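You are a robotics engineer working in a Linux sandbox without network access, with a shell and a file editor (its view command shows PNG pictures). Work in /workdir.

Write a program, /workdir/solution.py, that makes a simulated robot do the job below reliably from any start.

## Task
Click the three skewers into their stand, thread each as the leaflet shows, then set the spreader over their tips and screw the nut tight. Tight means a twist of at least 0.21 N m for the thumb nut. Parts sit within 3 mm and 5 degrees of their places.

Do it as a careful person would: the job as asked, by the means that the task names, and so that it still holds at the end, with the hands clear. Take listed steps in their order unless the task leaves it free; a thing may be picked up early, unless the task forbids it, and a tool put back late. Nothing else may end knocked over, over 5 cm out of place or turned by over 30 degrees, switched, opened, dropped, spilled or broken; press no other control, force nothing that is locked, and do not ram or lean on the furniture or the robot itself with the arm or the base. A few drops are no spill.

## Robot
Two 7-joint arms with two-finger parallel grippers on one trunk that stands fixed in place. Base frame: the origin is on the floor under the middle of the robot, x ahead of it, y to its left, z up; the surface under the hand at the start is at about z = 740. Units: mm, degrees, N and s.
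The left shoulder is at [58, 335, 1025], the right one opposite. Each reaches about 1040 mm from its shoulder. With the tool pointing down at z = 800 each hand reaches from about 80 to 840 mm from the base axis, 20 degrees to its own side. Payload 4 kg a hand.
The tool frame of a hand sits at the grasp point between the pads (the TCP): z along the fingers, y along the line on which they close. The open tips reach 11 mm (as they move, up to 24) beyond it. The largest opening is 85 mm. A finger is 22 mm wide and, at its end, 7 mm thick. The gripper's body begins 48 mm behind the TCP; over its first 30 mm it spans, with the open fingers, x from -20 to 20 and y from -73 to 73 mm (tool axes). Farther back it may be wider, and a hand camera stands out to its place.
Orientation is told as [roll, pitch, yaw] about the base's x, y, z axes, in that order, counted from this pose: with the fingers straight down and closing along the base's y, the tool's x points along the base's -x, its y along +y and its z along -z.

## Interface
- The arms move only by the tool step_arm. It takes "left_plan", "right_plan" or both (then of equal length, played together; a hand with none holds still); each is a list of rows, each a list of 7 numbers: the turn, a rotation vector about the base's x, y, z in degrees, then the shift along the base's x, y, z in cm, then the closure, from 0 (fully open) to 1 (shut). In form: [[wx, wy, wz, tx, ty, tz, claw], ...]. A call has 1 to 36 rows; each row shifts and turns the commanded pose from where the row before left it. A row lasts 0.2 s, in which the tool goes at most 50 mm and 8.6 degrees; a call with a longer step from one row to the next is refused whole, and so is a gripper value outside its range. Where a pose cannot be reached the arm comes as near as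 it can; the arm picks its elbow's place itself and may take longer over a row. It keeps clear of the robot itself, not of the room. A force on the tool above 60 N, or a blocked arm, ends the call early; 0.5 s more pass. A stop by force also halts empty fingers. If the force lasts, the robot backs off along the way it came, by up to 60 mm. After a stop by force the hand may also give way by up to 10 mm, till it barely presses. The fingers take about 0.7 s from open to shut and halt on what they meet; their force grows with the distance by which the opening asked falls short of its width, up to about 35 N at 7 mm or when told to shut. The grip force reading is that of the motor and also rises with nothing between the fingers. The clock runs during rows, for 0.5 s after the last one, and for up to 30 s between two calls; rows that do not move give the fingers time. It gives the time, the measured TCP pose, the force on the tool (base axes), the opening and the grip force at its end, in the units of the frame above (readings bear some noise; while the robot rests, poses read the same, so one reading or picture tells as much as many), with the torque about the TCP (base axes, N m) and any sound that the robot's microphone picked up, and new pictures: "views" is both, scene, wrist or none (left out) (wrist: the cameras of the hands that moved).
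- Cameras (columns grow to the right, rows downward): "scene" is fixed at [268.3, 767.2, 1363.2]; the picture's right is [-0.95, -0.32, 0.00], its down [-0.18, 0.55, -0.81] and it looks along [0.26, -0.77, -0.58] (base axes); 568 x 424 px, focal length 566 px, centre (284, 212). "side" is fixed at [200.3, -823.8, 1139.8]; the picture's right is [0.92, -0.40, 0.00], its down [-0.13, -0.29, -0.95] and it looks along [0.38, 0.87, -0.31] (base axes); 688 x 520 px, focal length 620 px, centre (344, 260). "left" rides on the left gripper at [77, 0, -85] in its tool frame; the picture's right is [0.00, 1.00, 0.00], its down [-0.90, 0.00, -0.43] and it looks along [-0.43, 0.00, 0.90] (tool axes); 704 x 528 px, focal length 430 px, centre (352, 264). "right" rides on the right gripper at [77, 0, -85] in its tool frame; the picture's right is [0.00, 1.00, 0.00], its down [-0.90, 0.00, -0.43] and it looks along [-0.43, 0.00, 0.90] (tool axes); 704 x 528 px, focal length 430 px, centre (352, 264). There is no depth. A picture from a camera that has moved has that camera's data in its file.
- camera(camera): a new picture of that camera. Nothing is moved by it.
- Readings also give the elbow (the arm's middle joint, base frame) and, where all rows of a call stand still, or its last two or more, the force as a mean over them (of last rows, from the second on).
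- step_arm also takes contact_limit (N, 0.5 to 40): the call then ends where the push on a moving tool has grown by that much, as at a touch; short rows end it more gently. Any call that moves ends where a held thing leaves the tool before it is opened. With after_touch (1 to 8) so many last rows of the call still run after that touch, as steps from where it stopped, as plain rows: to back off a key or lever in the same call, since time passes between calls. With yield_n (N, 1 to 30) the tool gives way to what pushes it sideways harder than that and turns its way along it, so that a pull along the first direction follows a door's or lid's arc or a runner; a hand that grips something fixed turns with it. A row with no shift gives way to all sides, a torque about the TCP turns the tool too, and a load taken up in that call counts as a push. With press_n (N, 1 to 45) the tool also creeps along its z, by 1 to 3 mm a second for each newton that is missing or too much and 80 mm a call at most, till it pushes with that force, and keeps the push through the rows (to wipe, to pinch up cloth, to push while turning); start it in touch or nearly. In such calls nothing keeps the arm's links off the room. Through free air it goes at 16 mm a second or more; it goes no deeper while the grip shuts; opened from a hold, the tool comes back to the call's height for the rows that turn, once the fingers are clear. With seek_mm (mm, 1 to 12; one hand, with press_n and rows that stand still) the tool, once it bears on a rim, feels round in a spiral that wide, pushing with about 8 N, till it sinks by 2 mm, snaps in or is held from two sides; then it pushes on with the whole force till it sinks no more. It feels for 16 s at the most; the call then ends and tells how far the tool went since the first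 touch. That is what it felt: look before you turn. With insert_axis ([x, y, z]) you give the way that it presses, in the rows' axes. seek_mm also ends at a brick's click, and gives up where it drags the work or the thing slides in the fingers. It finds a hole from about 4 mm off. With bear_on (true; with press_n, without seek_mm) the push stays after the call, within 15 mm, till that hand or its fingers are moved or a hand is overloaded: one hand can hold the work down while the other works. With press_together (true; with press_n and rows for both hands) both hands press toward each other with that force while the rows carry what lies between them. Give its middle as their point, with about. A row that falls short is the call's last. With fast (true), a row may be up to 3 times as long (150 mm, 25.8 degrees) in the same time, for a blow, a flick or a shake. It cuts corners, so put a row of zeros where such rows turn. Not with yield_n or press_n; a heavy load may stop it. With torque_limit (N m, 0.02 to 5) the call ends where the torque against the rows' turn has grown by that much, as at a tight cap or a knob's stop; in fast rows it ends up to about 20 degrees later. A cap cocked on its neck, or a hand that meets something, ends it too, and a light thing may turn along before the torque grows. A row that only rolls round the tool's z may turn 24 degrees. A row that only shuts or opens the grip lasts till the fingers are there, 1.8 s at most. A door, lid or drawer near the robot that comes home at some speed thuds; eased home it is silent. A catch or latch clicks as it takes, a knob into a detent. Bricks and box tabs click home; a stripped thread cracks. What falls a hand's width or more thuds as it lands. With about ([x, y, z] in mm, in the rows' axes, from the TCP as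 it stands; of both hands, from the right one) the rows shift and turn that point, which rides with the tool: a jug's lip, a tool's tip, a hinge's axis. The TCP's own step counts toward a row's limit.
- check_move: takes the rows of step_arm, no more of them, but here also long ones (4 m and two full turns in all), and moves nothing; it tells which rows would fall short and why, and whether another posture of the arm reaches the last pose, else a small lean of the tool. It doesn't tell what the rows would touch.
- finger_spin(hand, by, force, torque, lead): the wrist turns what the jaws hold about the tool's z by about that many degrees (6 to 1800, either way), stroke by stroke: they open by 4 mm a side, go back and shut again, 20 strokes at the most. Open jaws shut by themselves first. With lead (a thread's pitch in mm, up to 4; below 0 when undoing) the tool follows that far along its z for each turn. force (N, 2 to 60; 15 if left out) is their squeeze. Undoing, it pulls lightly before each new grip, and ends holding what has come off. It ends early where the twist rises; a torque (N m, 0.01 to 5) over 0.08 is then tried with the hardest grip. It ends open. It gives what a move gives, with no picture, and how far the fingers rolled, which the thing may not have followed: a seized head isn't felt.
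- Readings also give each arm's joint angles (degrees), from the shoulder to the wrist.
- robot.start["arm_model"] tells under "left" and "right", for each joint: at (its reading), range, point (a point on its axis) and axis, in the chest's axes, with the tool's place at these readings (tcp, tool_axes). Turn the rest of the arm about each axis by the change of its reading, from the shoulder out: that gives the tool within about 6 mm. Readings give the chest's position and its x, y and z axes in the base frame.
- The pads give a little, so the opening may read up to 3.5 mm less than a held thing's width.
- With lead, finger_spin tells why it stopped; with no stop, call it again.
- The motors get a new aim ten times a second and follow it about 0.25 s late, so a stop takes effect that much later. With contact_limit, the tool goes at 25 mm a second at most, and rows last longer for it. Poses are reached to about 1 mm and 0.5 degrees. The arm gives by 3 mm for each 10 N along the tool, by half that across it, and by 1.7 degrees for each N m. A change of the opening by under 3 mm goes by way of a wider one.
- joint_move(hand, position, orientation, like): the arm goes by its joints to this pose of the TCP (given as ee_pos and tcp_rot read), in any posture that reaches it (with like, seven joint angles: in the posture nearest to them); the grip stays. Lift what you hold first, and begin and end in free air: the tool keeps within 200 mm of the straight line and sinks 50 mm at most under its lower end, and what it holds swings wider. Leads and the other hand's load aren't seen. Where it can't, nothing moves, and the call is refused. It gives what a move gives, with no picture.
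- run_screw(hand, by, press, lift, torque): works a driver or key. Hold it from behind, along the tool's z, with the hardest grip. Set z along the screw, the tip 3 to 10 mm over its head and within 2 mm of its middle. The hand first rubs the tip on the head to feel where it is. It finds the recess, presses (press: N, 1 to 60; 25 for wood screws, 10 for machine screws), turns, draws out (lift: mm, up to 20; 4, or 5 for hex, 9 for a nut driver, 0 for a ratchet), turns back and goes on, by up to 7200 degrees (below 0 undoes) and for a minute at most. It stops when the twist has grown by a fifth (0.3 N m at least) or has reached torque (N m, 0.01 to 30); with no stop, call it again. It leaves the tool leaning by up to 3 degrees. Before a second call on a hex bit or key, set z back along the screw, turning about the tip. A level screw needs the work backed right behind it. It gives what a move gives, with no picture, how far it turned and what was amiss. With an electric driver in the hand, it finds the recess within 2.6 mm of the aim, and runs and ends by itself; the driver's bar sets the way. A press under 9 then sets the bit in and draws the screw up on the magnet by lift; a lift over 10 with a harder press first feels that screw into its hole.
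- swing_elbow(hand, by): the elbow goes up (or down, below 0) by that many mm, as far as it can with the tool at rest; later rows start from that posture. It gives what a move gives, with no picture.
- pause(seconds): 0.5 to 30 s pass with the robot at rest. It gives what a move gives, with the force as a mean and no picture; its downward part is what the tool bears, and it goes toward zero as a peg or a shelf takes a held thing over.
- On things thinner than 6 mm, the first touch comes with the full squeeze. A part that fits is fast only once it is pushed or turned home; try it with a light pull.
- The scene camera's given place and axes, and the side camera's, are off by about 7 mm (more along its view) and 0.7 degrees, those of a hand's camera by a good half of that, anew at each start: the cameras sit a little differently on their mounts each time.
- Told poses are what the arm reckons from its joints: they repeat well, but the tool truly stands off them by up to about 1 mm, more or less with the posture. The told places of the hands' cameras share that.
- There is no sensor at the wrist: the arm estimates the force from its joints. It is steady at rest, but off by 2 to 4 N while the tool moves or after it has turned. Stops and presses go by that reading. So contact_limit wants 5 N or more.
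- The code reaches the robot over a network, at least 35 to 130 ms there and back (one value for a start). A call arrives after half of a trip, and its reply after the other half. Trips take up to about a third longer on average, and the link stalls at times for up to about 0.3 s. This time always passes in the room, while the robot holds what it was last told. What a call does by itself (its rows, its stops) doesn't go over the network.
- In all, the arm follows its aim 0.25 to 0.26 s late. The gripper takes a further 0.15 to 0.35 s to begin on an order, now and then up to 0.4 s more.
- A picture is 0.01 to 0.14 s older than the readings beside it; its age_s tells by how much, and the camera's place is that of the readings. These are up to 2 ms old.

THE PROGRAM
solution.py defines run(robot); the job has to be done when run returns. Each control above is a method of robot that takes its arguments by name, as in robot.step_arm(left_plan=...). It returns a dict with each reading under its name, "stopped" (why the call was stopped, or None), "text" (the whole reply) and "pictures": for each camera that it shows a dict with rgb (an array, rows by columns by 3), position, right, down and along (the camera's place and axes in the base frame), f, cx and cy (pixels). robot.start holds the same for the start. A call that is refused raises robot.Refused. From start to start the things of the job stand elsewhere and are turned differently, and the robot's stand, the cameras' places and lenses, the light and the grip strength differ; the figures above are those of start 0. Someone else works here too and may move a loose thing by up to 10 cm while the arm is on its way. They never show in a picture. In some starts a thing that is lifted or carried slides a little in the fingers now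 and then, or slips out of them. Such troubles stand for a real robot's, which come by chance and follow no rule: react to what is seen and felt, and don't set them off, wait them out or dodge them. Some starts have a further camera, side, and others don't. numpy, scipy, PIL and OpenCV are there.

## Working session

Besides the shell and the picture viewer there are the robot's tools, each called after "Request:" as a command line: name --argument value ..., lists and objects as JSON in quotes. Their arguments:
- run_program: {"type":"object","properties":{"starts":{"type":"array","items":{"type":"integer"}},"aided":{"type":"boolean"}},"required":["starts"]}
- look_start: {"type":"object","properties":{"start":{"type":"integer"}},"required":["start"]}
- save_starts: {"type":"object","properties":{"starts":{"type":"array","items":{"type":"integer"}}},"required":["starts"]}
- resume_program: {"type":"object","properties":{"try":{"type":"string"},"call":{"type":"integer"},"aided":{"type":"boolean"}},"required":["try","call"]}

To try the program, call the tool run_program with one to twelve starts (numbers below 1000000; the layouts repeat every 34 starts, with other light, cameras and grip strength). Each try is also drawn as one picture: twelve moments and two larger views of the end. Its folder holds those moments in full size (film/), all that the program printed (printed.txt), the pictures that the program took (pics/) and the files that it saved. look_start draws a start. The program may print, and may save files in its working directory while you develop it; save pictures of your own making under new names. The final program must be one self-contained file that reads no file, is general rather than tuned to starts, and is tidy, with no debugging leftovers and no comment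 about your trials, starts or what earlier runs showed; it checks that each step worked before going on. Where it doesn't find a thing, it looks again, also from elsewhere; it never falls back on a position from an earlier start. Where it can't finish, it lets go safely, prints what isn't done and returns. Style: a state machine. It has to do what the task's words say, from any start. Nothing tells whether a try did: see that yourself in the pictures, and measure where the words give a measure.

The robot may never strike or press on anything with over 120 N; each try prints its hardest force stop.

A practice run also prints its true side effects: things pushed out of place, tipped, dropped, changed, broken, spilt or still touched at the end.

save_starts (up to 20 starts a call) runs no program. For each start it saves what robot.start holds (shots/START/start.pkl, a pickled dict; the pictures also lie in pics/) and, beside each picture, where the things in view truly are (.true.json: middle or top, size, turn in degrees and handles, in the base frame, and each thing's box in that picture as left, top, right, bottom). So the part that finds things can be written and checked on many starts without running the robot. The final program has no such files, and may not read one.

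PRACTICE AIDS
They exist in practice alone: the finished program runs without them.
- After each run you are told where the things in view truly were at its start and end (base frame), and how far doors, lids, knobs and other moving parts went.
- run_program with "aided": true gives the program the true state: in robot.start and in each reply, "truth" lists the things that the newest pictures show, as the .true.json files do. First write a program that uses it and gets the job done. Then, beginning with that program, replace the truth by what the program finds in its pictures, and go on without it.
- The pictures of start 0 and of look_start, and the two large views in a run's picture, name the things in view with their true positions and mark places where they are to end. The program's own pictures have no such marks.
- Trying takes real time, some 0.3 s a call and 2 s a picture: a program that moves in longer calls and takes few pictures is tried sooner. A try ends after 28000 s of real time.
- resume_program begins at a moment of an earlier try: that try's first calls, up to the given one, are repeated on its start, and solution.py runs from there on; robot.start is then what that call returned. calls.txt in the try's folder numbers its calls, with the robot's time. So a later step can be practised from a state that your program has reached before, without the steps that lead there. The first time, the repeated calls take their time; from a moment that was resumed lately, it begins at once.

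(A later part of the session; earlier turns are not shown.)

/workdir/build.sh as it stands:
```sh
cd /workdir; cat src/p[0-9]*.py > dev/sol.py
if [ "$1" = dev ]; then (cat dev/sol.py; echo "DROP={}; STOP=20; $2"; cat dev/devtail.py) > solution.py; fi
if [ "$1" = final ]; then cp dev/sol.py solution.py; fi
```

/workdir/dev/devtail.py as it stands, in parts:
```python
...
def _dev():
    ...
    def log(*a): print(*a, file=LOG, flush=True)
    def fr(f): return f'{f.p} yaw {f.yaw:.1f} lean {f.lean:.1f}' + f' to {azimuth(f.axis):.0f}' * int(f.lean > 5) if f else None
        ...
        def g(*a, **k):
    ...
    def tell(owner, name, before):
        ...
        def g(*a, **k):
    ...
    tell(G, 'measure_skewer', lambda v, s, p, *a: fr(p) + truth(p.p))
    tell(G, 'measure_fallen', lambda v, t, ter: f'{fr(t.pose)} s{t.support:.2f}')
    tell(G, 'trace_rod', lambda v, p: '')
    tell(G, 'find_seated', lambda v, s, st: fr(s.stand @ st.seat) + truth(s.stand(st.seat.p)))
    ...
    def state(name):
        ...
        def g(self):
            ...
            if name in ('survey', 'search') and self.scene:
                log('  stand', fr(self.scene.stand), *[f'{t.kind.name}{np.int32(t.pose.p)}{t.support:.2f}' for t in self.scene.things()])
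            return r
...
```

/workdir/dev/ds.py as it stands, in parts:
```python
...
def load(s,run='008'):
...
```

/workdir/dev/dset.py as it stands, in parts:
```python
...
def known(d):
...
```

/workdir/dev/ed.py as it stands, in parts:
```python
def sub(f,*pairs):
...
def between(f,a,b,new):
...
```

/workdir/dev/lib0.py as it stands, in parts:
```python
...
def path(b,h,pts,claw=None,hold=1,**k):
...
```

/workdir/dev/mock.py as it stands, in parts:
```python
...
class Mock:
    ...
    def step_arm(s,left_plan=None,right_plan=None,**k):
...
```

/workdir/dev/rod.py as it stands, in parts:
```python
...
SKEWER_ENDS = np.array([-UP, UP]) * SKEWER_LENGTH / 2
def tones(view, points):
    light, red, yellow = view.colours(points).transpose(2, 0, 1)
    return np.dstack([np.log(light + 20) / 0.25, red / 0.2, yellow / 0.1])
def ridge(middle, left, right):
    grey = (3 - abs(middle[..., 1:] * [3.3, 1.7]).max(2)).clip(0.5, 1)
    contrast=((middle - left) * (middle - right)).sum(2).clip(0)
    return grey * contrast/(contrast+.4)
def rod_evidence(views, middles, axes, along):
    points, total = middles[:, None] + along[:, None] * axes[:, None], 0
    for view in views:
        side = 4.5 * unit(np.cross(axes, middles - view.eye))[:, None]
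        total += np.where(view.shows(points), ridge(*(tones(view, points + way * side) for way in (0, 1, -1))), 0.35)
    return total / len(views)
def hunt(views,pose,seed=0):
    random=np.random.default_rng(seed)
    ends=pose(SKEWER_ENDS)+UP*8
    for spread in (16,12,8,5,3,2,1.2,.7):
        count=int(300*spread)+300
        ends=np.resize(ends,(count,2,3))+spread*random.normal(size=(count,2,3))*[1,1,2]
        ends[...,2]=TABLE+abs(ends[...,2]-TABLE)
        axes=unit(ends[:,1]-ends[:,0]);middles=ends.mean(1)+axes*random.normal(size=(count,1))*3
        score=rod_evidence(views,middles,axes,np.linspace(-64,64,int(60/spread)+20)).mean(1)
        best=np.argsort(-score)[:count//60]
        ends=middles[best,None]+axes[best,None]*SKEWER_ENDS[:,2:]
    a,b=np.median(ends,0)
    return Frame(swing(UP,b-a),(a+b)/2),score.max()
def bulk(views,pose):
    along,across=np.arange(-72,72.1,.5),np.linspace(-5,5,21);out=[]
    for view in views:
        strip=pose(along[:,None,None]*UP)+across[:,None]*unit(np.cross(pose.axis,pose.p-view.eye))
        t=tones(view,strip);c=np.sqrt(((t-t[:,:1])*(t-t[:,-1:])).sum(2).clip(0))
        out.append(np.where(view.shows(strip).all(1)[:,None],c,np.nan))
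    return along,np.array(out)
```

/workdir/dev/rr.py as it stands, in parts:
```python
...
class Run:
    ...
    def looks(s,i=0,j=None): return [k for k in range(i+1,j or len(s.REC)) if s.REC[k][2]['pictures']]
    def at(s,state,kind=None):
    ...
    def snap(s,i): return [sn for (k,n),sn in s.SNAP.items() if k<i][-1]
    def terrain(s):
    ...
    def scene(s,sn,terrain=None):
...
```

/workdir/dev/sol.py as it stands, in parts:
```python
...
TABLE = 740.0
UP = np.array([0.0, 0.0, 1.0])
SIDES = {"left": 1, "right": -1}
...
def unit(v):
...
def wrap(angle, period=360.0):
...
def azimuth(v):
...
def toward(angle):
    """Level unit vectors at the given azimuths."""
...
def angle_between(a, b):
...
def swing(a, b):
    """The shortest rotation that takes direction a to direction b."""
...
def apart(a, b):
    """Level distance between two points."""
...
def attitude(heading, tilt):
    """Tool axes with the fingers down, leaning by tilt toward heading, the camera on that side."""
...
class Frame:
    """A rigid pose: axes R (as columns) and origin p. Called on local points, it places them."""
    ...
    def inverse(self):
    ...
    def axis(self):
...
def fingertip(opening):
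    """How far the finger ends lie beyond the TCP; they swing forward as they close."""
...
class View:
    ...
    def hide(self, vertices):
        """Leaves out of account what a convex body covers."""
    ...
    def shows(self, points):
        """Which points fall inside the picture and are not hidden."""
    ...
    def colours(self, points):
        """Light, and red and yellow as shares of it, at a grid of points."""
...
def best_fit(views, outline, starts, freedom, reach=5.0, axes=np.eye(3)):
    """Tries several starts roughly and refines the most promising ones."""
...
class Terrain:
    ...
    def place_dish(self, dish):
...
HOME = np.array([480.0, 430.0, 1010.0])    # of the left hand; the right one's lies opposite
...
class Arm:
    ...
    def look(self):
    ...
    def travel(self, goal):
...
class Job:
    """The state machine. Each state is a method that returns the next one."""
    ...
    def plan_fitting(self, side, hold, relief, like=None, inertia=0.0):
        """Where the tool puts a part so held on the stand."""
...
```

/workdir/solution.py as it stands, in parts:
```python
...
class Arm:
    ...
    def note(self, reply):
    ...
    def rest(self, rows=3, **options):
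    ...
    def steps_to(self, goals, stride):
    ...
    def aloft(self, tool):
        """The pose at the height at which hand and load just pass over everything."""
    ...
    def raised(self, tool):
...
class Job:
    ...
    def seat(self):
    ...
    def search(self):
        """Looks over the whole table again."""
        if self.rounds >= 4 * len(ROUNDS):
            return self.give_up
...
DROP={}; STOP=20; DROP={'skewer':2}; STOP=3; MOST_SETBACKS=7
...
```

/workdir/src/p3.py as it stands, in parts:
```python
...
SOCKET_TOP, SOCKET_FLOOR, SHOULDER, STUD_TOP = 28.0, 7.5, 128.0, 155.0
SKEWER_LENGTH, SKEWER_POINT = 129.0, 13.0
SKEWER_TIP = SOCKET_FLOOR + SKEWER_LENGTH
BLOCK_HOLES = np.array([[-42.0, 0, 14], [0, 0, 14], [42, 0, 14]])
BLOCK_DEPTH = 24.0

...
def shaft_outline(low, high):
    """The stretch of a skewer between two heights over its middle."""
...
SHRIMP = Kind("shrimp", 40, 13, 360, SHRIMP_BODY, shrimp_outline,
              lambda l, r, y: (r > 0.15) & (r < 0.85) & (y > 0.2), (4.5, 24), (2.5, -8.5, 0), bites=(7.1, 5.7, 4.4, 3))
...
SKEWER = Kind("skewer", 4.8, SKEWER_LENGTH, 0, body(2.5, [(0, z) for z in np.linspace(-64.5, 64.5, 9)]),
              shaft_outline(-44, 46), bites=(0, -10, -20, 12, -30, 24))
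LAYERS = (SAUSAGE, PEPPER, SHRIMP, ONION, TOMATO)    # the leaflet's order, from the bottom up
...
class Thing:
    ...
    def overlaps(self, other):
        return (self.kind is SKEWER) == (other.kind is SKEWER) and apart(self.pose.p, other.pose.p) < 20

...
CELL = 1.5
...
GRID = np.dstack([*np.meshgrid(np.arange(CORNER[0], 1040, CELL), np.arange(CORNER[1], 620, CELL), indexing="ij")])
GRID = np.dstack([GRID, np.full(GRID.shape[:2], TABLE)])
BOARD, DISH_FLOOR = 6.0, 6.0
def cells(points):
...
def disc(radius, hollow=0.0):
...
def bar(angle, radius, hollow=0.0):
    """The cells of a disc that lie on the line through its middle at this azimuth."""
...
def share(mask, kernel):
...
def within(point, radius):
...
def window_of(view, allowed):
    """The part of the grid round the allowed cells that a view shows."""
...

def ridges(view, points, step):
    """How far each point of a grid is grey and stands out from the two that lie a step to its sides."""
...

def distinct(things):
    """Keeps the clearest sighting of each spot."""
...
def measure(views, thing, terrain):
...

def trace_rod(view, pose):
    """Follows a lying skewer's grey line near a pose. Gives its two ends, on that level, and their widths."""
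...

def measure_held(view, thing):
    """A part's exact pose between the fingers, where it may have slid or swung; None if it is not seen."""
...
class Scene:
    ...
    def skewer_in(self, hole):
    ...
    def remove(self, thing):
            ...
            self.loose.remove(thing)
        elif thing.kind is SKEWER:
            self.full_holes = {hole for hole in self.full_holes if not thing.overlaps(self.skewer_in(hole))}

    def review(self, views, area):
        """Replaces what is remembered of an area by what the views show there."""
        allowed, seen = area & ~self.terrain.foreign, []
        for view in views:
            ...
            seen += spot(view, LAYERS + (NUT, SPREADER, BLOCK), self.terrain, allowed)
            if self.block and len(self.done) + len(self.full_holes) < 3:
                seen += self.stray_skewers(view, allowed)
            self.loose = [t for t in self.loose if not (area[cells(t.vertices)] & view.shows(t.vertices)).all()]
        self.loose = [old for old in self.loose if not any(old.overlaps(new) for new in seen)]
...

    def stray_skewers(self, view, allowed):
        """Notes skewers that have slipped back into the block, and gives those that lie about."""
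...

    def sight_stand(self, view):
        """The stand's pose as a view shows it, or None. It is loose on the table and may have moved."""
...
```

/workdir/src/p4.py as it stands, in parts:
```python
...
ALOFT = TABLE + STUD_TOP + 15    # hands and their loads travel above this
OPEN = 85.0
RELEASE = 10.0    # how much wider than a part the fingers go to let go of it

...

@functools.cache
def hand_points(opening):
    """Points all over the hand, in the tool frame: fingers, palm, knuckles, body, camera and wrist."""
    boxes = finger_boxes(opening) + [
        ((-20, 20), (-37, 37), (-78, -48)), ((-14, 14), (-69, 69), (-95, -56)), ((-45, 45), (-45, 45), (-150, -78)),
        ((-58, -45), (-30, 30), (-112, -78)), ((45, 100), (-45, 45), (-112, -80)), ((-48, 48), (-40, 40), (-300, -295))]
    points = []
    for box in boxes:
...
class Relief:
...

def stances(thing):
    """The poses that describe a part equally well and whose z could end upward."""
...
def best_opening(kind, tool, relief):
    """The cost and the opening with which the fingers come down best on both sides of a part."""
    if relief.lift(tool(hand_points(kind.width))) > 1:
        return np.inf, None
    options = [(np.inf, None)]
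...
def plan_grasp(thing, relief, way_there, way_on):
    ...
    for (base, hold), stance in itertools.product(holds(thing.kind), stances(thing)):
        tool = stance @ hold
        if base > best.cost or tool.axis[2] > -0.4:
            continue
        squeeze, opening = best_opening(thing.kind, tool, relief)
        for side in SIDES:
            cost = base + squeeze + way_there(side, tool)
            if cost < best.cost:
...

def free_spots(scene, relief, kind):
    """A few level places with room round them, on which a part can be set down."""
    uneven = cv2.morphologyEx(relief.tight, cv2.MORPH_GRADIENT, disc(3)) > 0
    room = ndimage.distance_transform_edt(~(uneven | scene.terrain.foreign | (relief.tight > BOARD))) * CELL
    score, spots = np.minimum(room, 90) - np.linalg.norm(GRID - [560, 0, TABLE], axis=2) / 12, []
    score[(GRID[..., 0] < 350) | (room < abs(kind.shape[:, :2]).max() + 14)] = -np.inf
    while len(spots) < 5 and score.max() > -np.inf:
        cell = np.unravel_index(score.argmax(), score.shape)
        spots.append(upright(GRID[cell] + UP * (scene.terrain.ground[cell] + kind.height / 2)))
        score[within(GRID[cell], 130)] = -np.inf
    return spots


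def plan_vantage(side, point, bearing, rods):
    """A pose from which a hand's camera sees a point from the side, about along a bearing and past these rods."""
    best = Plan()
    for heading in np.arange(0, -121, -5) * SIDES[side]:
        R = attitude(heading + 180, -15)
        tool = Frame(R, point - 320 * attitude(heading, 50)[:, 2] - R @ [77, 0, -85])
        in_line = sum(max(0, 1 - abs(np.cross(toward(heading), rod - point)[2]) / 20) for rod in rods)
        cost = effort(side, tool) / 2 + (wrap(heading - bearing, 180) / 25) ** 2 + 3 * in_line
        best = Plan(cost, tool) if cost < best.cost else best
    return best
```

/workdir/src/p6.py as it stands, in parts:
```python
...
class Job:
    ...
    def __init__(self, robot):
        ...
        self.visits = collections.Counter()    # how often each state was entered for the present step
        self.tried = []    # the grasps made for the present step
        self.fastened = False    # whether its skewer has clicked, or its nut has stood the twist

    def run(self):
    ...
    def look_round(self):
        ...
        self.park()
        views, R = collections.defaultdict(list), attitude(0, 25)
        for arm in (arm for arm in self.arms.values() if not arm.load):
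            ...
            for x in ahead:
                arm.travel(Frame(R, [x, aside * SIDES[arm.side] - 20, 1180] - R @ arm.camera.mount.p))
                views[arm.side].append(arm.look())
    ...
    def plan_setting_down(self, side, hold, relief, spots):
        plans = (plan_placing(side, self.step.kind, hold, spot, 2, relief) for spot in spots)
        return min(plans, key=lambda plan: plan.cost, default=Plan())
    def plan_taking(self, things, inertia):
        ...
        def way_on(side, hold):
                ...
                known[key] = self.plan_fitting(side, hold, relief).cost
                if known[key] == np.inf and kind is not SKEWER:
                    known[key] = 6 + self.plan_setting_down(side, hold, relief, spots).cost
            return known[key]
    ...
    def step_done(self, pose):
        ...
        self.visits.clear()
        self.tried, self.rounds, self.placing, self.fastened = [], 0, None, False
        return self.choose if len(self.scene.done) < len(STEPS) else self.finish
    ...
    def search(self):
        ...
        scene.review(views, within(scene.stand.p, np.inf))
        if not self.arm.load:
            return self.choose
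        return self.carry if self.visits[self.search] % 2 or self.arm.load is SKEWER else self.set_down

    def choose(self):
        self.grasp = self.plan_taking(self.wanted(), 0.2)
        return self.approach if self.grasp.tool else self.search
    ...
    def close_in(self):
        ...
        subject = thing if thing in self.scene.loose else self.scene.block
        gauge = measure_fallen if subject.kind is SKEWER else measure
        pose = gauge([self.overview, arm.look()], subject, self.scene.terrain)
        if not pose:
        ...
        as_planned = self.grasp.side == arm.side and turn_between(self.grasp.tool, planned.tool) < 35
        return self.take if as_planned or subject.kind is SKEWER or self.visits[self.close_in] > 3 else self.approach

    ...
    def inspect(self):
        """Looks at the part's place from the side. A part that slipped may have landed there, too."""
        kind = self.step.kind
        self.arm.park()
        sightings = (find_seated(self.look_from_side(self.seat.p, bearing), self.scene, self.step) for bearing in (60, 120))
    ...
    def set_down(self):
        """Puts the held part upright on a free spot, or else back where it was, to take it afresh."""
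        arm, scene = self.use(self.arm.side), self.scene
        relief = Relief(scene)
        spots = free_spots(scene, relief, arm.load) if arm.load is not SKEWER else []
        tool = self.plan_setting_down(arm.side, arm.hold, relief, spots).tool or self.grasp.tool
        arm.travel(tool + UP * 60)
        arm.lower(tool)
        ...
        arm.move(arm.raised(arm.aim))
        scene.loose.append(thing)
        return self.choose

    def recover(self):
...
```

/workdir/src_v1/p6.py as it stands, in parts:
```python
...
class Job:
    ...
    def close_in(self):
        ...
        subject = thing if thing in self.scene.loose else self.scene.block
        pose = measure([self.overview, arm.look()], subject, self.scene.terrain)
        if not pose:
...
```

View /workdir/view/a.png

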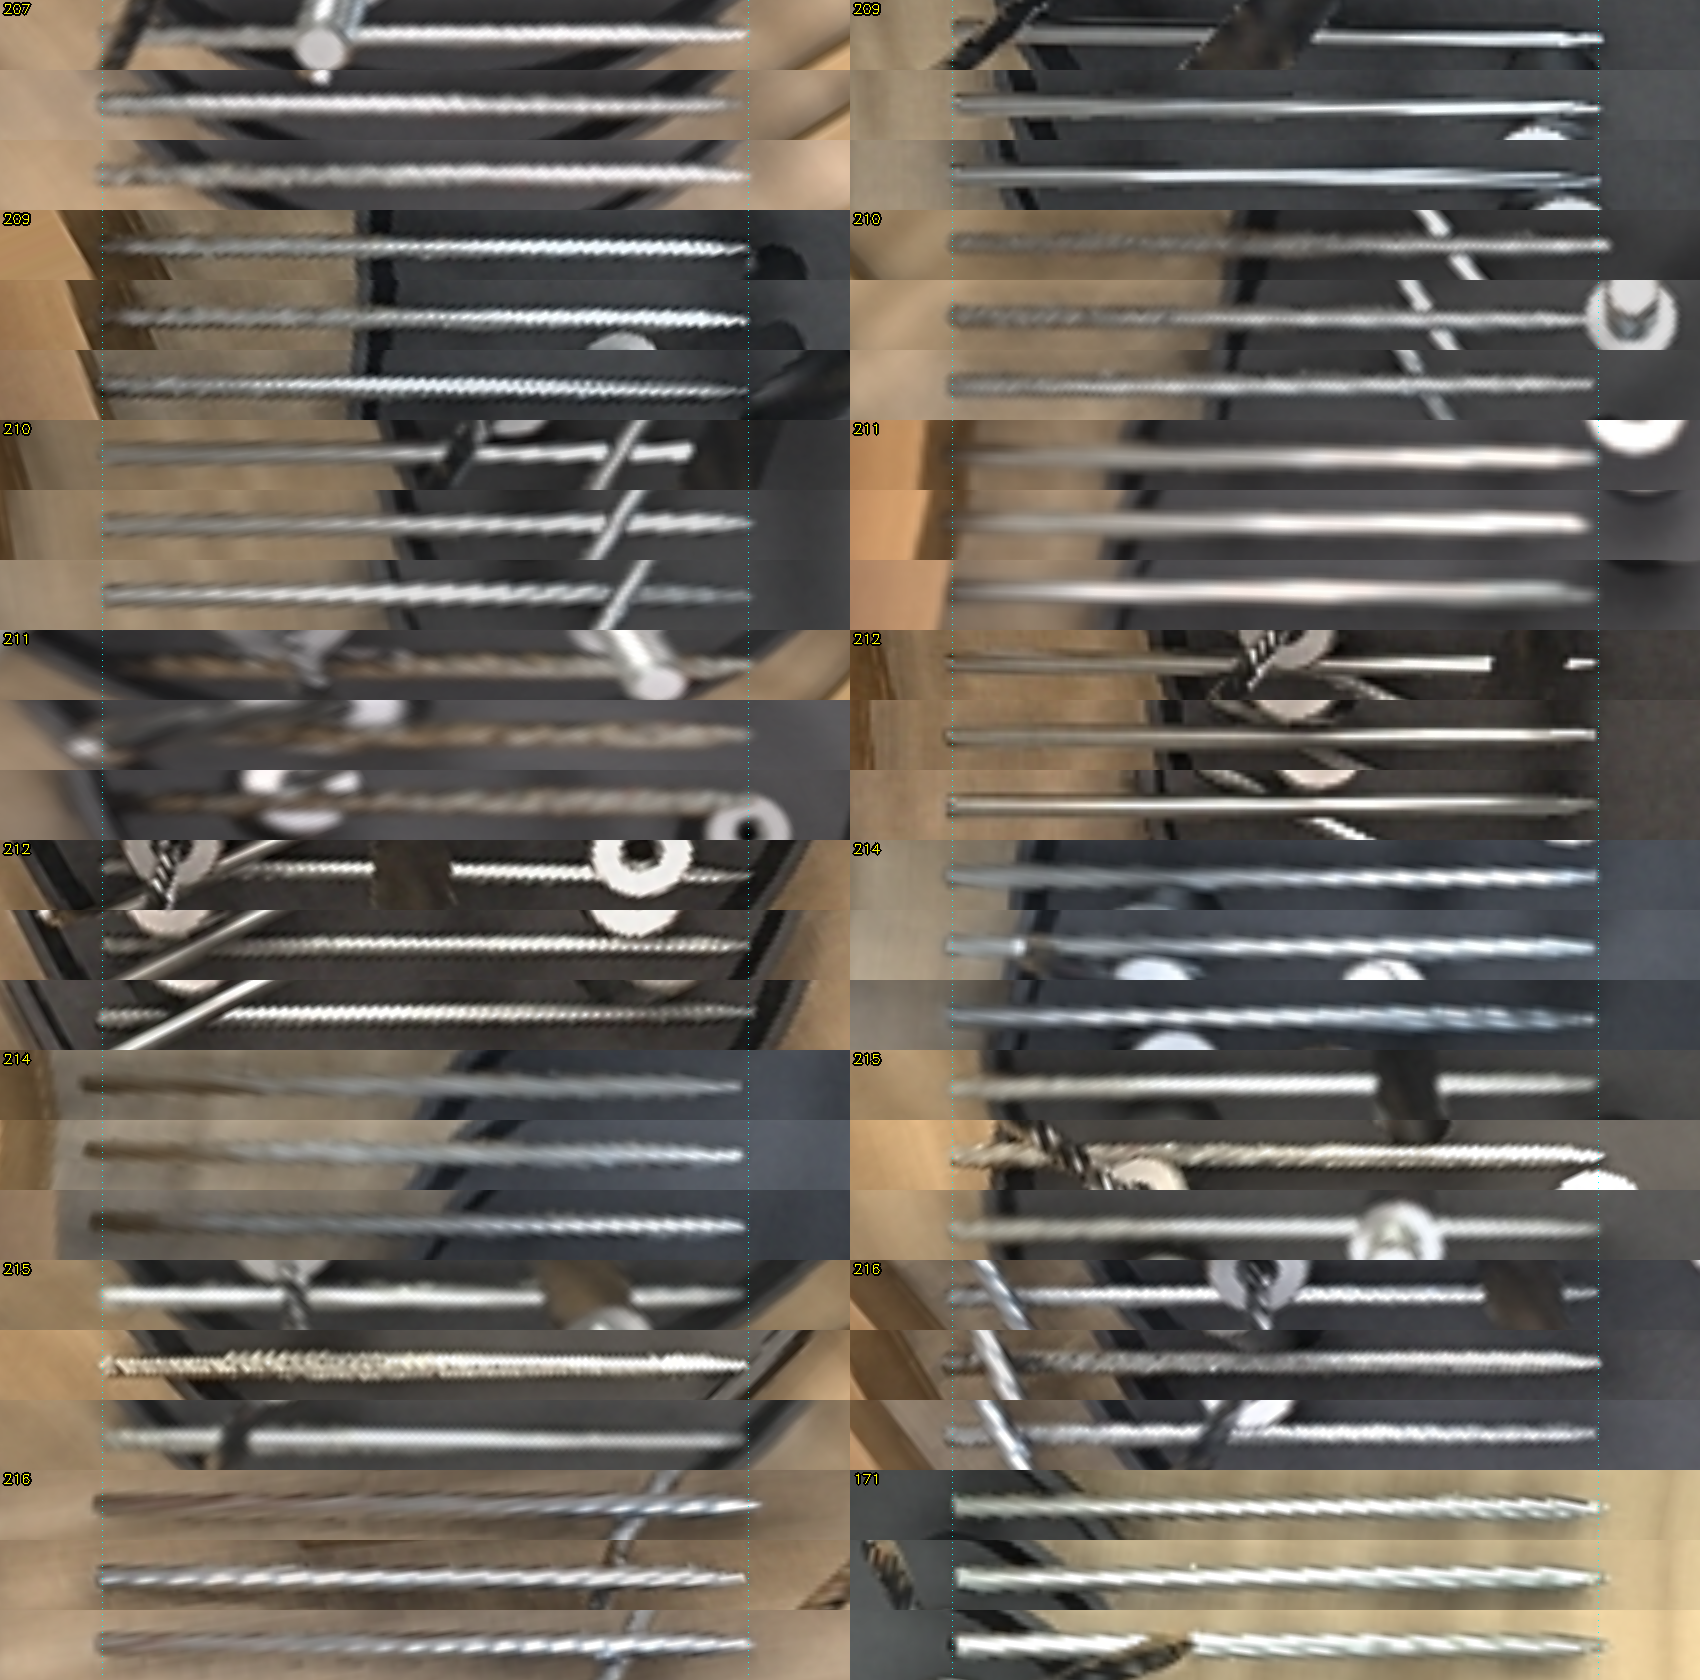

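```bash
cd /workdir && cat dev/ed.py && cp -r src src_v2 && cat > /tmp/e.py <<'E'
import sys;sys.path.insert(0,'dev')
from ed import *
sub('src/p3.py',
("SKEWER_TIP = SOCKET_FLOOR + SKEWER_LENGTH\n","SKEWER_TIP = SOCKET_FLOOR + SKEWER_LENGTH\nSKEWER_ENDS = np.array([-UP, UP]) * SKEWER_LENGTH / 2\n"),
("""              shaft_outline(-44, 46), bites=(0, -10, -20, 12, -30, 24))""","""              shaft_outline(-44, 46))"""),
("""        return (self.kind is SKEWER) == (other.kind is SKEWER) and apart(self.pose.p, other.pose.p) < 20""","""        return apart(self.pose.p, other.pose.p) < 20"""),
("""            if self.block and len(self.done) + len(self.full_holes) < 3:
                seen += self.stray_skewers(view, allowed)
""",""))
s=open('src/p3.py').read()
def cut(s,a,b,new):
    i=s.index(a);j=s.index(b,i);return s[:i]+new+s[j:]
s=cut(s,'def ridges(','def distinct(','''def tones(view, points):
    """Light, red and yellow at a grid of points, in steps that are plain to see."""
    light, red, yellow = view.colours(points).transpose(2, 0, 1)
    return np.dstack([np.log(light + 20) / 0.25, red / 0.2, yellow / 0.1])


def ridge(middle, left, right):
    """From 0 to 1, how far the middle tone stands out from those to both of its sides."""
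    contrast = ((middle - left) * (middle - right)).sum(2).clip(0)
    return contrast / (contrast + 0.4)


def greyness(tone):
    return (3 - abs(tone * np.float32([0, 3.3, 1.7])).max(2)).clip(0.5, 1)


def spot_fallen_skewers(view, allowed):
    """Where skewers may lie about: thin grey lines of the right length."""
    window = window_of(view, allowed)
    level, scores = GRID[window] + UP * 12, []
    tone = tones(view, level)
    weight = view.shows(level) * greyness(tone)
    for angle in range(0, 180, 3):
        step = np.int32(np.rint(6 / CELL * toward(angle + 90)[:2]))
        marks = weight * ridge(tone, np.roll(tone, step, (0, 1)), np.roll(tone, -step, (0, 1)))
        scores.append(share(marks, bar(angle, 62)) - share(marks, bar(angle, 100, 72)))
    score, angles = np.max(scores, 0), 3 * np.argmax(scores, 0)
    peaks = (score > 0.35) & (score == ndimage.maximum_filter(score, 41)) & allowed[window]
    return [Thing(SKEWER, Frame(swing(UP, toward(angle)), point), support)
            for point, angle, support in zip(level[peaks], angles[peaks], score[peaks])]


''')
s=cut(s,'def trace_rod(','def measure_held(','''def rod_between(foot, point):
    return Frame(swing(UP, point - foot), (foot + point) / 2)


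def rod_evidence(views, middles, axes, along):
    """For each of some rods, how clearly the views show a thin grey line at these distances along it."""
    points, marks = middles[:, None] + along[:, None] * axes[:, None], []
    for view in views:
        side = 4.5 * unit(np.cross(axes, middles - view.eye))[:, None]
        middle, left, right = (tones(view, points + way * side) for way in (0, 1, -1))
        marks.append(np.where(view.shows(points), greyness(middle) * ridge(middle, left, right), 0.35))
    return np.mean(marks, (0, 2))


def end_width(views, pose, end):
    """How wide a rod looks over the last few mm of its lower (-1) or upper (1) end."""
    profile = 0
    for view in views:
        across = np.linspace(-5, 5, 21)[:, None] * unit(np.cross(pose.axis, pose.p - view.eye))
        strip = pose(end * np.linspace(58, 65, 15)[:, None, None] * UP) + across
        tone = tones(view, strip)
        contrast = np.sqrt(((tone - tone[:, :1]) * (tone - tone[:, -1:])).sum(2).clip(0))
        profile += contrast.mean(0) * (0.01 + view.shows(strip).mean()) + 1e-6
    return profile.sum() ** 2 / (profile ** 2).sum() / 2


def settled(ends, terrain):
    """A rod's ends, each raised or lowered by a few mm so that it rests on the terrain."""
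    shares = np.linspace([1, 0], [0, 1], 65)
    sunk = TABLE + terrain.heights[cells(shares @ ends)] + SKEWER.width / 2 - shares @ ends[:, 2]
    lifts = np.array(list(itertools.product(np.arange(-6, 8, 0.25), repeat=2)))
    return ends + UP * lifts[(lifts.sum(1) + 10 * (sunk - lifts @ shares.T).max(1).clip(0)).argmin(), :, None]


def measure_fallen(views, guess, terrain):
    """A fallen skewer's pose, by an ever narrower search round a guess; None if there is none."""
    ends, random = guess(SKEWER_ENDS), np.random.default_rng(0)
    for spread in (16, 12, 8, 5, 3, 2, 1.2, 0.7):
        count = int(300 * spread) + 300
        ends = np.resize(ends, (count, 2, 3)) + random.normal(0, spread, (count, 2, 3)) * [1, 1, 2]
        ends[..., 2] = TABLE + abs(ends[..., 2] - TABLE)
        axes = unit(ends[:, 1] - ends[:, 0])
        middles = ends.mean(1) + axes * random.normal(0, 3, (count, 1))
        score = rod_evidence(views, middles, axes, np.linspace(-64, 64, int(60 / spread) + 20))
        best = np.argsort(-score)[:count // 60]
        ends = middles[best, None] + axes[best, None] * SKEWER_ENDS[:, 2:]
    beyond = rod_evidence(views, middles[best], axes[best], np.r_[-95:-70, 70:95])
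    if score.max() < 0.5 or score.max() - beyond.mean() < 0.3:
        return None
    pose = rod_between(*np.median(ends, 0))
    way = 1 if end_width(views, pose, 1) < end_width(views, pose, -1) else -1
    return rod_between(*settled(pose(way * SKEWER_ENDS), terrain))


''')
s=cut(s,'    def stray_skewers(','    def sight_stand(','''    def stray_skewers(self, views):
        """Notes skewers that have slipped back into the block, and gives the likeliest places of the missing ones."""
        for view, hole in itertools.product(views, range(3) if self.block else ()):
            pose = self.skewer_in(hole).pose
            standing = best_fit([view], shaft_outline(-38, 50), [pose], [2, 2, 0.01, 2, 2, 0.01], 3)
            if standing.support > 0.6 and angle_between(view.eye - pose.p, UP) > 15:
                self.full_holes.add(hole)
        if len(self.done) + len(self.full_holes) >= 3:
            return []
        for view, hole in itertools.product(views, self.full_holes):
            view.hide(self.skewer_in(hole).vertices)
        allowed = cv2.erode(np.uint8(within(self.stand.p, 380) & ~self.terrain.foreign), disc(6)) > 0
        return [lead.pose for lead in distinct(t for view in views for t in spot_fallen_skewers(view, allowed))[:2]]

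''')
open('src/p3.py','w').write(s)

s=open('src/p4.py').read()
s=cut(s,'@functools.cache\ndef holds(','def stances(','''def hold_at(kind, heading, tilt, bite, depth=None):
    """The tool's pose in a part's frame. The part's axis runs through the pads, or so deep under their ends."""
    tip, R = fingertip(kind.width), attitude(heading, tilt)
    ahead, down = toward(heading) @ R * np.copysign(1, tilt), -UP @ R
    foremost, lowest = (7 * abs(way[0]) + (tip - 4) * way[2] + 4 for way in (ahead, down))
    place = foremost - depth if depth else ahead @ [np.clip(10 * down[0], -5, 5), 0, tip - 6]
    return Frame(R, -R @ (place * ahead + (lowest - bite) * down))


def skewer_holds():
    """A skewer that lies down may only be reached near an end, and by the very edge of the pads."""
    for heading, tilt, bite in itertools.product(range(0, 360, 15), range(-150, 151, 10), range(-40, 71, 10)):
        risks = {None: 0} if abs(tilt) < 45 else {11: 0, 6: 1, 3.2: 2, 1.8: 5}
        for depth, risk in risks.items():
            yield risk + abs(bite) ** 0.5 / 3 + min(((tilt - 15) / 30) ** 2, 2), hold_at(SKEWER, heading, tilt, bite, depth)


def piece_holds(kind):
    headings = range(0, 360, 90 if kind.period == 90 else 15)
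    for heading, tilt, (rank, bite) in itertools.product(headings, range(-60, 61, 10), enumerate(kind.bites)):
        askew = abs(wrap(heading - 90, 180)) ** 0.5 / 2.5 if kind is SHRIMP else 0
        yield askew + rank + ((tilt - 15) / 30) ** 2, hold_at(kind, heading, tilt, bite)


@functools.cache
def holds(kind):
    """Ways to take a part, cheapest first, as (cost, the tool's pose in the part's frame)."""
    return sorted(skewer_holds() if kind is SKEWER else piece_holds(kind), key=lambda way: way[0])


''')
s=cut(s,'def free_spots(','def plan_vantage(','''def free_spots(scene, relief, kind):
    """A few poses on level ground with room round them, in which a part can be set down."""
    uneven = cv2.morphologyEx(relief.tight, cv2.MORPH_GRADIENT, disc(3)) > 0
    taken = uneven | scene.terrain.foreign | (relief.tight > BOARD) | within(scene.stand.p, 130) | (GRID[..., 0] < 320)
    room, spots = np.float32(ndimage.distance_transform_edt(~taken) * CELL), []
    if kind is SKEWER:
        rooms = [(swing(UP, -toward(a)), cv2.erode(room, bar(a, SKEWER_LENGTH / 2))) for a in range(-90, 91, 45)]
    else:
        rooms = [(np.eye(3), room - abs(kind.shape[:, :2]).max())]
    for R, play in rooms:
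        score = np.where(play > 14, np.minimum(play, 70) - np.linalg.norm(GRID - [560, 0, TABLE], axis=2) / 12, -np.inf)
        for _ in range(5):
            cell = np.unravel_index(score.argmax(), score.shape)
            if score[cell] > -np.inf:
                spots.append(Frame(R, GRID[cell] + UP * (scene.terrain.ground[cell] - (kind.shape @ R[2]).min())))
            score[within(GRID[cell], 130)] = -np.inf
    return spots


def overhead(point):
    """The pose in which a hand's camera is at a point and looks straight down."""
    return Frame(attitude(0, 25), point - attitude(0, 25) @ CAMERA)


''')
s=s.replace("""        tool = stance @ hold
        if base > best.cost or tool.axis[2] > -0.4:
            continue
        squeeze, opening = best_opening(thing.kind, tool, relief)
""","""        if base > best.cost:
            break
        tool = stance @ hold
        squeeze, opening = best_opening(thing.kind, tool, relief)
""").replace("""    if relief.lift(tool(hand_points(kind.width))) > 1:
        return np.inf, None""","""    if tool.axis[2] > -0.4 or relief.lift(tool(hand_points(kind.width))) > 1:
        return np.inf, None""").replace("""        for side in SIDES:
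            cost = base + squeeze""","""        for side in SIDES if opening else ():
            cost = base + squeeze""").replace("R @ [77, 0, -85]","R @ CAMERA").replace("OPEN = 85.0\n","CAMERA = np.array([77.0, 0.0, -85.0])    # in the tool frame\nOPEN = 85.0\n")
s=s.replace("""((-14, 14), (-69, 69), (-95, -56)), ((-45, 45), (-45, 45), (-150, -78)),
""","""((-14, 14), (-69, 69), (-95, -56)),
        ((-45, 45), (-28, 28), (-150, -78)), ((-28, 28), (-45, 45), (-150, -78)),
""")
open('src/p4.py','w').write(s)

sub('src/p6.py',
("""        self.tried = []    # the grasps made for the present step
""","""        self.tried = []    # the grasps made for the present step
        self.leads = []    # where a fallen skewer may lie
"""),
("""        views, R = collections.defaultdict(list), attitude(0, 25)""","""        views = collections.defaultdict(list)"""),
("""arm.travel(Frame(R, [x, aside * SIDES[arm.side] - 20, 1180] - R @ arm.camera.mount.p))""","""arm.travel(overhead([x, aside * SIDES[arm.side] - 20, 1180]))"""),
("""        plans = (plan_placing(side, self.step.kind, hold, spot, 2, relief) for spot in spots)""",
"""        kind = self.step.kind
        plans = (plan_placing(side, kind, hold, spot, 12 if kind is SKEWER else 2, relief) for spot in spots)"""),
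("""                if known[key] == np.inf and kind is not SKEWER:
                    known[key] = 6 + self.plan_setting_down(side, hold, relief, spots).cost""",
"""                if known[key] == np.inf:
                    known[key] = 6 + (0 if kind is SKEWER else self.plan_setting_down(side, hold, relief, spots).cost)"""),
("""        self.tried, self.rounds, self.placing, self.fastened = [], 0, None, False""","""        self.tried, self.leads, self.rounds, self.placing, self.fastened = [], [], 0, None, False"""),
("""        if not self.arm.load:
            return self.choose
        return self.carry if self.visits[self.search] % 2 or self.arm.load is SKEWER else self.set_down

    def choose(self):
""","""        if self.arm.load:
            return self.carry if self.visits[self.search] % 2 else self.set_down
        if self.step.kind is SKEWER:
            self.leads = scene.stray_skewers(views)
        return self.choose

    def study(self):
        \"\"\"Measures a fallen skewer from straight above and from both sides.\"\"\"
        lead, relief = self.leads.pop(0), Relief(self.scene)
        tools = [overhead(lead.p + way * toward(azimuth(lead.axis) + 90) - [30, 0, 0]) for way in (-55, 0, 55)]
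        lift = max(relief.lift(tool(hand_points(OPEN)), roomy=True) for tool in tools) + 60
        arm, views = self.use(min(SIDES, key=lambda side: apart(lead.p, HOME * [1, SIDES[side], 1]))), []
        arm.asked_opening = OPEN
        for tool in tools:
            arm.travel(tool + UP * lift)
            views.append(arm.look())
        for view, part in itertools.product(views, self.scene.assembly()):
            view.hide(part)
        pose = measure_fallen(views, lead, self.scene.terrain)
        self.grasp = self.plan_taking([Thing(SKEWER, pose)] if pose else [], 0.2)
        if not self.grasp.tool:
            return self.choose
        self.grasp.tool += UP * -2
        return self.take

    def choose(self):
        if self.leads:
            return self.study
"""),
("""        gauge = measure_fallen if subject.kind is SKEWER else measure
        pose = gauge([""","""        pose = measure(["""),
("""as_planned or subject.kind is SKEWER or self""","""as_planned or self"""),
("""        spots = free_spots(scene, relief, arm.load) if arm.load is not SKEWER else []
        tool = self.plan_setting_down(arm.side, arm.hold, relief, spots).tool or self.grasp.tool
""","""        tool = self.plan_setting_down(arm.side, arm.hold, relief, free_spots(scene, relief, arm.load)).tool or self.grasp.tool
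"""),
("""        scene.loose.append(thing)
        return self.choose
""","""        if thing.kind is SKEWER:
            self.leads = [thing.pose]
        else:
            scene.loose.append(thing)
        return self.choose
"""),
("Puts the held part upright on a free spot","Puts the held part on a free spot"))
sub('dev/devtail.py',("""lambda v, t, ter: f'{fr(t.pose)} s{t.support:.2f}')
    tell(G, 'trace_rod', lambda v, p: '')""","""lambda v, t, ter: f'{fr(t)}')
    tell(G, 'end_width', lambda v, p, e: p(e * 64.5 * UP))"""),
("for t in self.scene.things()])","for t in self.scene.things()], 'LEADS', *map(fr, self.leads))"))
E
python /tmp/e.py && sh build.sh && cd dev && cat mock.py | head -120
```

```text
def sub(f,*pairs):
    f='/workdir/'+f;p=open(f).read()
    for a,b in pairs:
        assert p.count(a)==1,(f,a,p.count(a));p=p.replace(a,b)
    open(f,'w').write(p)
def between(f,a,b,new):
    f='/workdir/'+f;p=open(f).read();i=p.index(a);j=p.index(b,i+1) if b else len(p)
    open(f,'w').write(p[:i]+new+p[j:])
from tv import *
import sys,collections
class Mock:
    class Refused(Exception): pass
    def __init__(s,n):
        s.start=pickle.load(open(f'/workdir/shots/{n}/start.pkl','rb'));s.t={h:toolof(s.start,h) for h in SIDES};s.r=dict(s.start);s.time=0;s.calls=0;s.worst=0
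    def step_arm(s,left_plan=None,right_plan=None,**k):
        h='left' if left_plan is not None else 'right';rows=left_plan or right_plan;assert 1<=len(rows)<=36
        for r in rows:
            assert np.linalg.norm(r[:3])<8.6 and np.linalg.norm(r[3:6])<5 and 0<=r[6]<=1,r
            s.t[h]=Frame(turn(r[:3])@s.t[h].R,s.t[h].p+10*np.array(r[3:6]))
            if s.calls>4: s.worst=max(s.worst,strain(h,s.t[h]))
        if 'contact_limit' in k and job.arm.load is NUT and apart(s.t[h].p,job.scene.stand.p)<5: s.t[h].p[2]=920
        s.time+=.2*len(rows)+.6;s.calls+=1
        s.r=dict(s.r);s.r[h+'_ee_pos']=s.t[h].p;s.r[h+'_tcp_rot']=Rotation.from_matrix(s.t[h].R@np.diag([-1.,1,-1])).as_euler('xyz',degrees=True)
        s.r[h+'_joint angles']=[0]*7;s.r[h+'_opening']=85*(1-r[6]) if r[6]<1 else job.step.kind.width;s.r['heard']='snap';s.r['stopped']=None
        return s.r
    def finger_spin(s,**k): return dict(s.r,stopped='torque',**{'fingers rolled':'1.0'})
real=Scene.review
sol.measure=lambda v,t,ter:t.pose;sol.measure_held=lambda v,t:t.pose;sol.measure_skewer=lambda v,s,p,t:p;Scene.track_stand=lambda s,v:True;sol.find_seated=lambda v,s,st:st.seat
sol.calibrate=lambda *a:True
take=Job.take;al=Job.align
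def t2(self):
    p=self.grasp;print(f'{p.thing.kind.name[:3]}{np.int32(p.thing.pose.p[:2])} {p.side[0]} c{p.cost:.1f} h{p.tool.yaw:.0f} t{p.tool.lean:.0f} o{p.opening-p.thing.kind.width:.0f}',end=' ');return take(self)
def a2(self):
    p=self.placing;print(f'> c{p.cost:.1f} h{p.tool.yaw:.0f} z{(p.tool@self.arm.hold.inverse()).p[2]:.0f}',end=' | '+'\n'*(len(self.scene.done)%3==2));return al(self)
if '-v' in sys.argv: Job.take=t2;Job.align=a2
for n in [int(a) for a in sys.argv[1:] if a.isdigit()] or STARTS:
    T,D,cams=views(n);m=Mock(n);job=Job(m);lr=job.look_round
    def look_round():
        lr();return {h:[d['view'] for d in D if d['tag']=='survey' and d['hand']==h] for h in SIDES}
    job.look_round=look_round
    Scene.review=lambda s,v,a: real(s,v,a) if len(v)>1 and not s.done else None
    t0=time.time();job.run();print(n,'cpu %.0f time %.0f calls %d worst %.2f'%(time.time()-t0,m.time,m.calls,m.worst),job.scene.stand.p,job.scene.stand.yaw)
```

```bash
cd /workdir/dev && cat > t35.py <<'E'
from rr import *
from types import SimpleNamespace as NS
D=pickle.load(open('cache/rods0.pkl','rb'))
for name in sys.argv[1:] or D:
    r=Run(int(name));ter=r.terrain()
    for i,sn in r.at('search')[:1]:
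        sc=r.scene(r.snap(i+17),ter);ter.place_dish(sc.stand.p);sc.loose=[t for t in sc.loose if t.kind is not SKEWER];V=[r.view(j) for j in r.looks(i)[:6]]
        for v in V:
            for p in sc.assembly(): v.hide(p)
        t0=time.time();L=sc.stray_skewers(V);print(name,sc.full_holes,[(np.int32(l.p[:2]),int(azimuth(l.axis))) for l in L],f'{time.time()-t0:.1f}s')
        job=Job.__new__(Job);job.scene=sc;job.tried=[];job.arm=NS(side='left',tool=overhead([500,0,1000]))
        for l in L:
            p=measure_fallen([v for v in V if v.shows(l(SKEWER.shape)).mean()>.5],l,ter)
            if not p: print('   none');continue
            t0=time.time();g=job.plan_taking([Thing(SKEWER,p)],.2);print('  ',p(SKEWER_ENDS).ravel(),f'{time.time()-t0:.1f}s cost {g.cost:.1f}',g.tool and (g.side,round(g.tool.yaw),round(g.tool.lean),g.opening,g.hold.p))
            if not g.tool: continue
            rel=Relief(sc);f=job.plan_fitting(g.side,g.hold,rel)
            if f.tool: print('     direct',f.cost,f.tool.yaw,f.tool.lean);continue
            t0=time.time();S=free_spots(sc,rel,SKEWER);s=job.plan_setting_down(g.side,g.hold,rel,S)
            if not s.tool: print('     NO SETDOWN',len(S));continue
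            q=s.tool@g.hold.inverse();print('     down',len(S),f'{s.cost:.1f}',q(SKEWER_ENDS).ravel(),f'{time.time()-t0:.1f}s')
            t0=time.time();g=job.plan_taking([Thing(SKEWER,rod_between(*settled(q(SKEWER_ENDS)*[1,1,0]+745*UP,ter)))],.2);f=job.plan_fitting(g.side,g.hold,rel)
            print('     again',f'{g.cost:.1f} {time.time()-t0:.1f}s',g.side,round(g.tool.yaw),round(g.tool.lean),f.tool and (round(f.cost,1),round(f.tool.yaw),round(f.tool.lean)))
E
python t35.py & python mock.py 4 -v; wait
```

```text
ske[772 135] l c0.5 h150 t20 o26 > c2.2 h75 z812 | ske[774  93] l c0.2 h150 t20 o26 > c0.2 h150 z812 | ske[775  51] l c0.3 h-180 t30 o26 > c0.7 h150 z812 | 
sau[424 168] l c0.5 h-158 t4 o26 > c0.5 h180 z815 | sau[530 334] l c0.6 h-118 t7 o26 > c0.5 h180 z815 | sau[608 220] l c1.1 h163 t22 o26 > c0.5 h180 z815 | 
pep[626 315] l c0.2 h158 t10 o26 > c0.2 h180 z811 | pep[453 310] l c0.5 h159 t0 o26 > c0.3 h120 z813 | pep[682 329] l c5.1 h-106 t3 o18 > c0.8 h-120 z805 | 
shr[ 481 -122] l c1.1 h-168 t10 o26 > c0.1 h180 z815 | shr[705 -64] l c0.5 h109 t30 o26 > c0.2 h120 z806 | shr[ 617 -205] r c3.8 h178 t10 o12 > c2.2 h-165 z815 | 
oni[671 224] l c0.0 h152 t10 o26 > c0.0 h180 z818 | oni[481  49] l c0.1 h154 t9 o26 > c0.0 h120 z818 | oni[455 -27] r c0.2 h-146 t10 o26 > c0.1 h-120 z818 | 
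tom[551 -96] l c0.0 h105 t20 o26 > c0.1 h165 z837 | tom[415  69] l c0.1 h-165 t10 o26 > c0.0 h180 z837 | tom[ 738 -173] r c0.0 h180 t20 o26 > c0.0 h-150 z837 | 
spr[753 264] l c0.0 h-180 t20 o26 > c0.0 h180 z876 | nut[ 605 -119] l c3.3 h180 t0 o26 > c0.1 h180 z891 | The skewers are threaded, the spreader is on and the nut is tight.
4 cpu 58 time 581 calls 322 worst 1.00 [628.96  99.52 740.  ] -0.022869878259541565
207 {0, 1} [(array([705,  22], dtype=int32), 57), (array([897, 341], dtype=int32), 35)] 16.0s
   [671.38 -30.26 749.96 743.15  76.67 742.45] 6.3s cost 8.9 ('left', -123, 28, 22.8, array([-21.61,   5.79, -22.44]))
     direct 1.052722053740414 89.70235243624688 70.0
   none
209 {0, 1} [(array([702,  88], dtype=int32), 26), (array([ 913, -170], dtype=int32), 168)] 16.1s
   [758.83 112.17 762.53 641.53  60.35 748.54] 4.0s cost 10.0 ('right', -160, 46, 30.8, array([-19.03, -10.99, -19.73]))
     direct 1.5465537080408722 85.11693622317807 59.999999999999986
   [ 856.25 -152.36  773.75  929.08 -159.63  879.98] 2.3s cost inf None
210 {0, 1} [(array([664,  46], dtype=int32), 9), (array([ 912, -191], dtype=int32), 153)] 15.0s
   [727.32  56.24 758.01 600.31  35.81 748.47] 2.5s cost 18.0 ('left', -172, 16, 22.8, array([-22.72,  -6.09, -62.65]))
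     down 25 0.0 [458.11 171.39 742.49 366.89 262.61 742.49] 1.0s
     again 7.0 3.8s left 135 20 (np.float64(1.3), -90, 70)
   none
211 {0, 1} [(array([600,  40], dtype=int32), 14), (array([579, 133], dtype=int32), 24)] 15.2s
   [658.39  56.84 746.92 577.29  22.7  841.25] 1.6s cost 3.1 ('right', -47, 42, 30.8, array([-0.8 ,  2.98, 25.57]))
     direct 0.4817318619853119 -74.65894677369596 19.99999999999997
   none
212 {0, 1} [(array([592,  13], dtype=int32), 26), (array([573,   8], dtype=int32), 26)] 14.2s
   [642.49  43.15 748.4  527.38 -14.53 756.38] 1.5s cost 6.1 ('left', -154, 39, 30.8, array([-20.22,   5.42,  22.48]))
     direct 0.8580660918922083 -108.02212810585186 50.0
   [642.95  43.57 748.5  527.86 -14.17 756.46] 1.5s cost 6.1 ('left', -154, 39, 30.8, array([-20.22,   5.42,  22.48]))
     direct 0.8580660918922083 -108.02212810585186 50.0
214 {1, 2} [(array([657,  82], dtype=int32), 168), (array([691, 185], dtype=int32), 63)] 15.8s
   [719.66  68.78 742.64 596.3   94.38 770.34] 2.2s cost 5.3 ('left', 172, 15, 22.8, array([-13.83,  -3.71,  44.44]))
     direct 1.1610184696321602 -89.93832404957277 79.99999999999999
   none
215 {0, 1} [(array([628, -32], dtype=int32), 45), (array([ 858, -230], dtype=int32), 159)] 16.1s
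   [579.67 -80.53 756.48 669.78  11.77 756.42] 4.3s cost 11.6 ('right', -134, 42, 16.8, array([-17.52,  -4.69,  -3.76]))
     down 25 0.1 [427.5   65.5  751.43 427.5  194.5  751.43] 1.0s
     again 4.6 1.6s left -90 40 (np.float64(0.5), 75, 50)
   [ 878.24 -205.83  896.69  815.62 -205.67  783.91] 2.0s cost inf None
216 {0, 1} [(array([639, -14], dtype=int32), 35), (array([595,  79], dtype=int32), 9)] 15.9s
   [691.36  23.89 759.4  588.07 -52.66 748.8 ] 2.6s cost 8.9 ('left', 37, 25, 30.8, array([-22.37,   0.  ,  57.56]))
     direct 0.6678931499833141 74.46281135768425 70.0
   none
171 {1} [(array([544, 122], dtype=int32), 171), (array([739, 188], dtype=int32), 63)] 13.7s
   [477.34 132.38 742.49 603.67 113.11 760.13] 2.1s cost 4.1 ('left', 169, 26, 30.8, array([-18.52,   4.96,  20.27]))
     direct 0.9930520884519547 74.89524036463109 59.999999999999986
   none
```

```bash
cd /workdir && cat > /tmp/e.py <<'E'
import sys;sys.path.insert(0,'dev')
from ed import *
between('dev/devtail.py',"        left = DROP.get(name, 0)","        return carry0(self)","""        name = len(self.scene.done); left = DROP.get(name, 0)
        if left > 0:
            DROP[name] = left - 1
            if rng.random() < left:
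                goal = arm.aloft(Frame(arm.aim.R, self.seat.p))
                steps = arm.steps_to([arm.raised(arm.aim), goal], 38)[:29] + [np.zeros(6)] * 7; k = rng.integers(0, len(steps) - 7); log('  INJECTED DROP', k, len(steps) - 7)
                rows = [[*map(float, s), .3 if k <= i < k + 3 else 1.] for i, s in enumerate(steps)]
                arm.note(self.robot.step_arm(**{arm.side + '_plan': rows})); arm.aim = arm.tool; arm.rest(5)
""")
E
python /tmp/e.py; sh build.sh dev "DROP={0:1,1:1,2:1}; STOP=3; MOST_SETBACKS=9"; sed -i 's/self.rounds >= 4 \* len(ROUNDS)/self.rounds >= 2 * len(ROUNDS)/' solution.py
```

```text
(no output)
```

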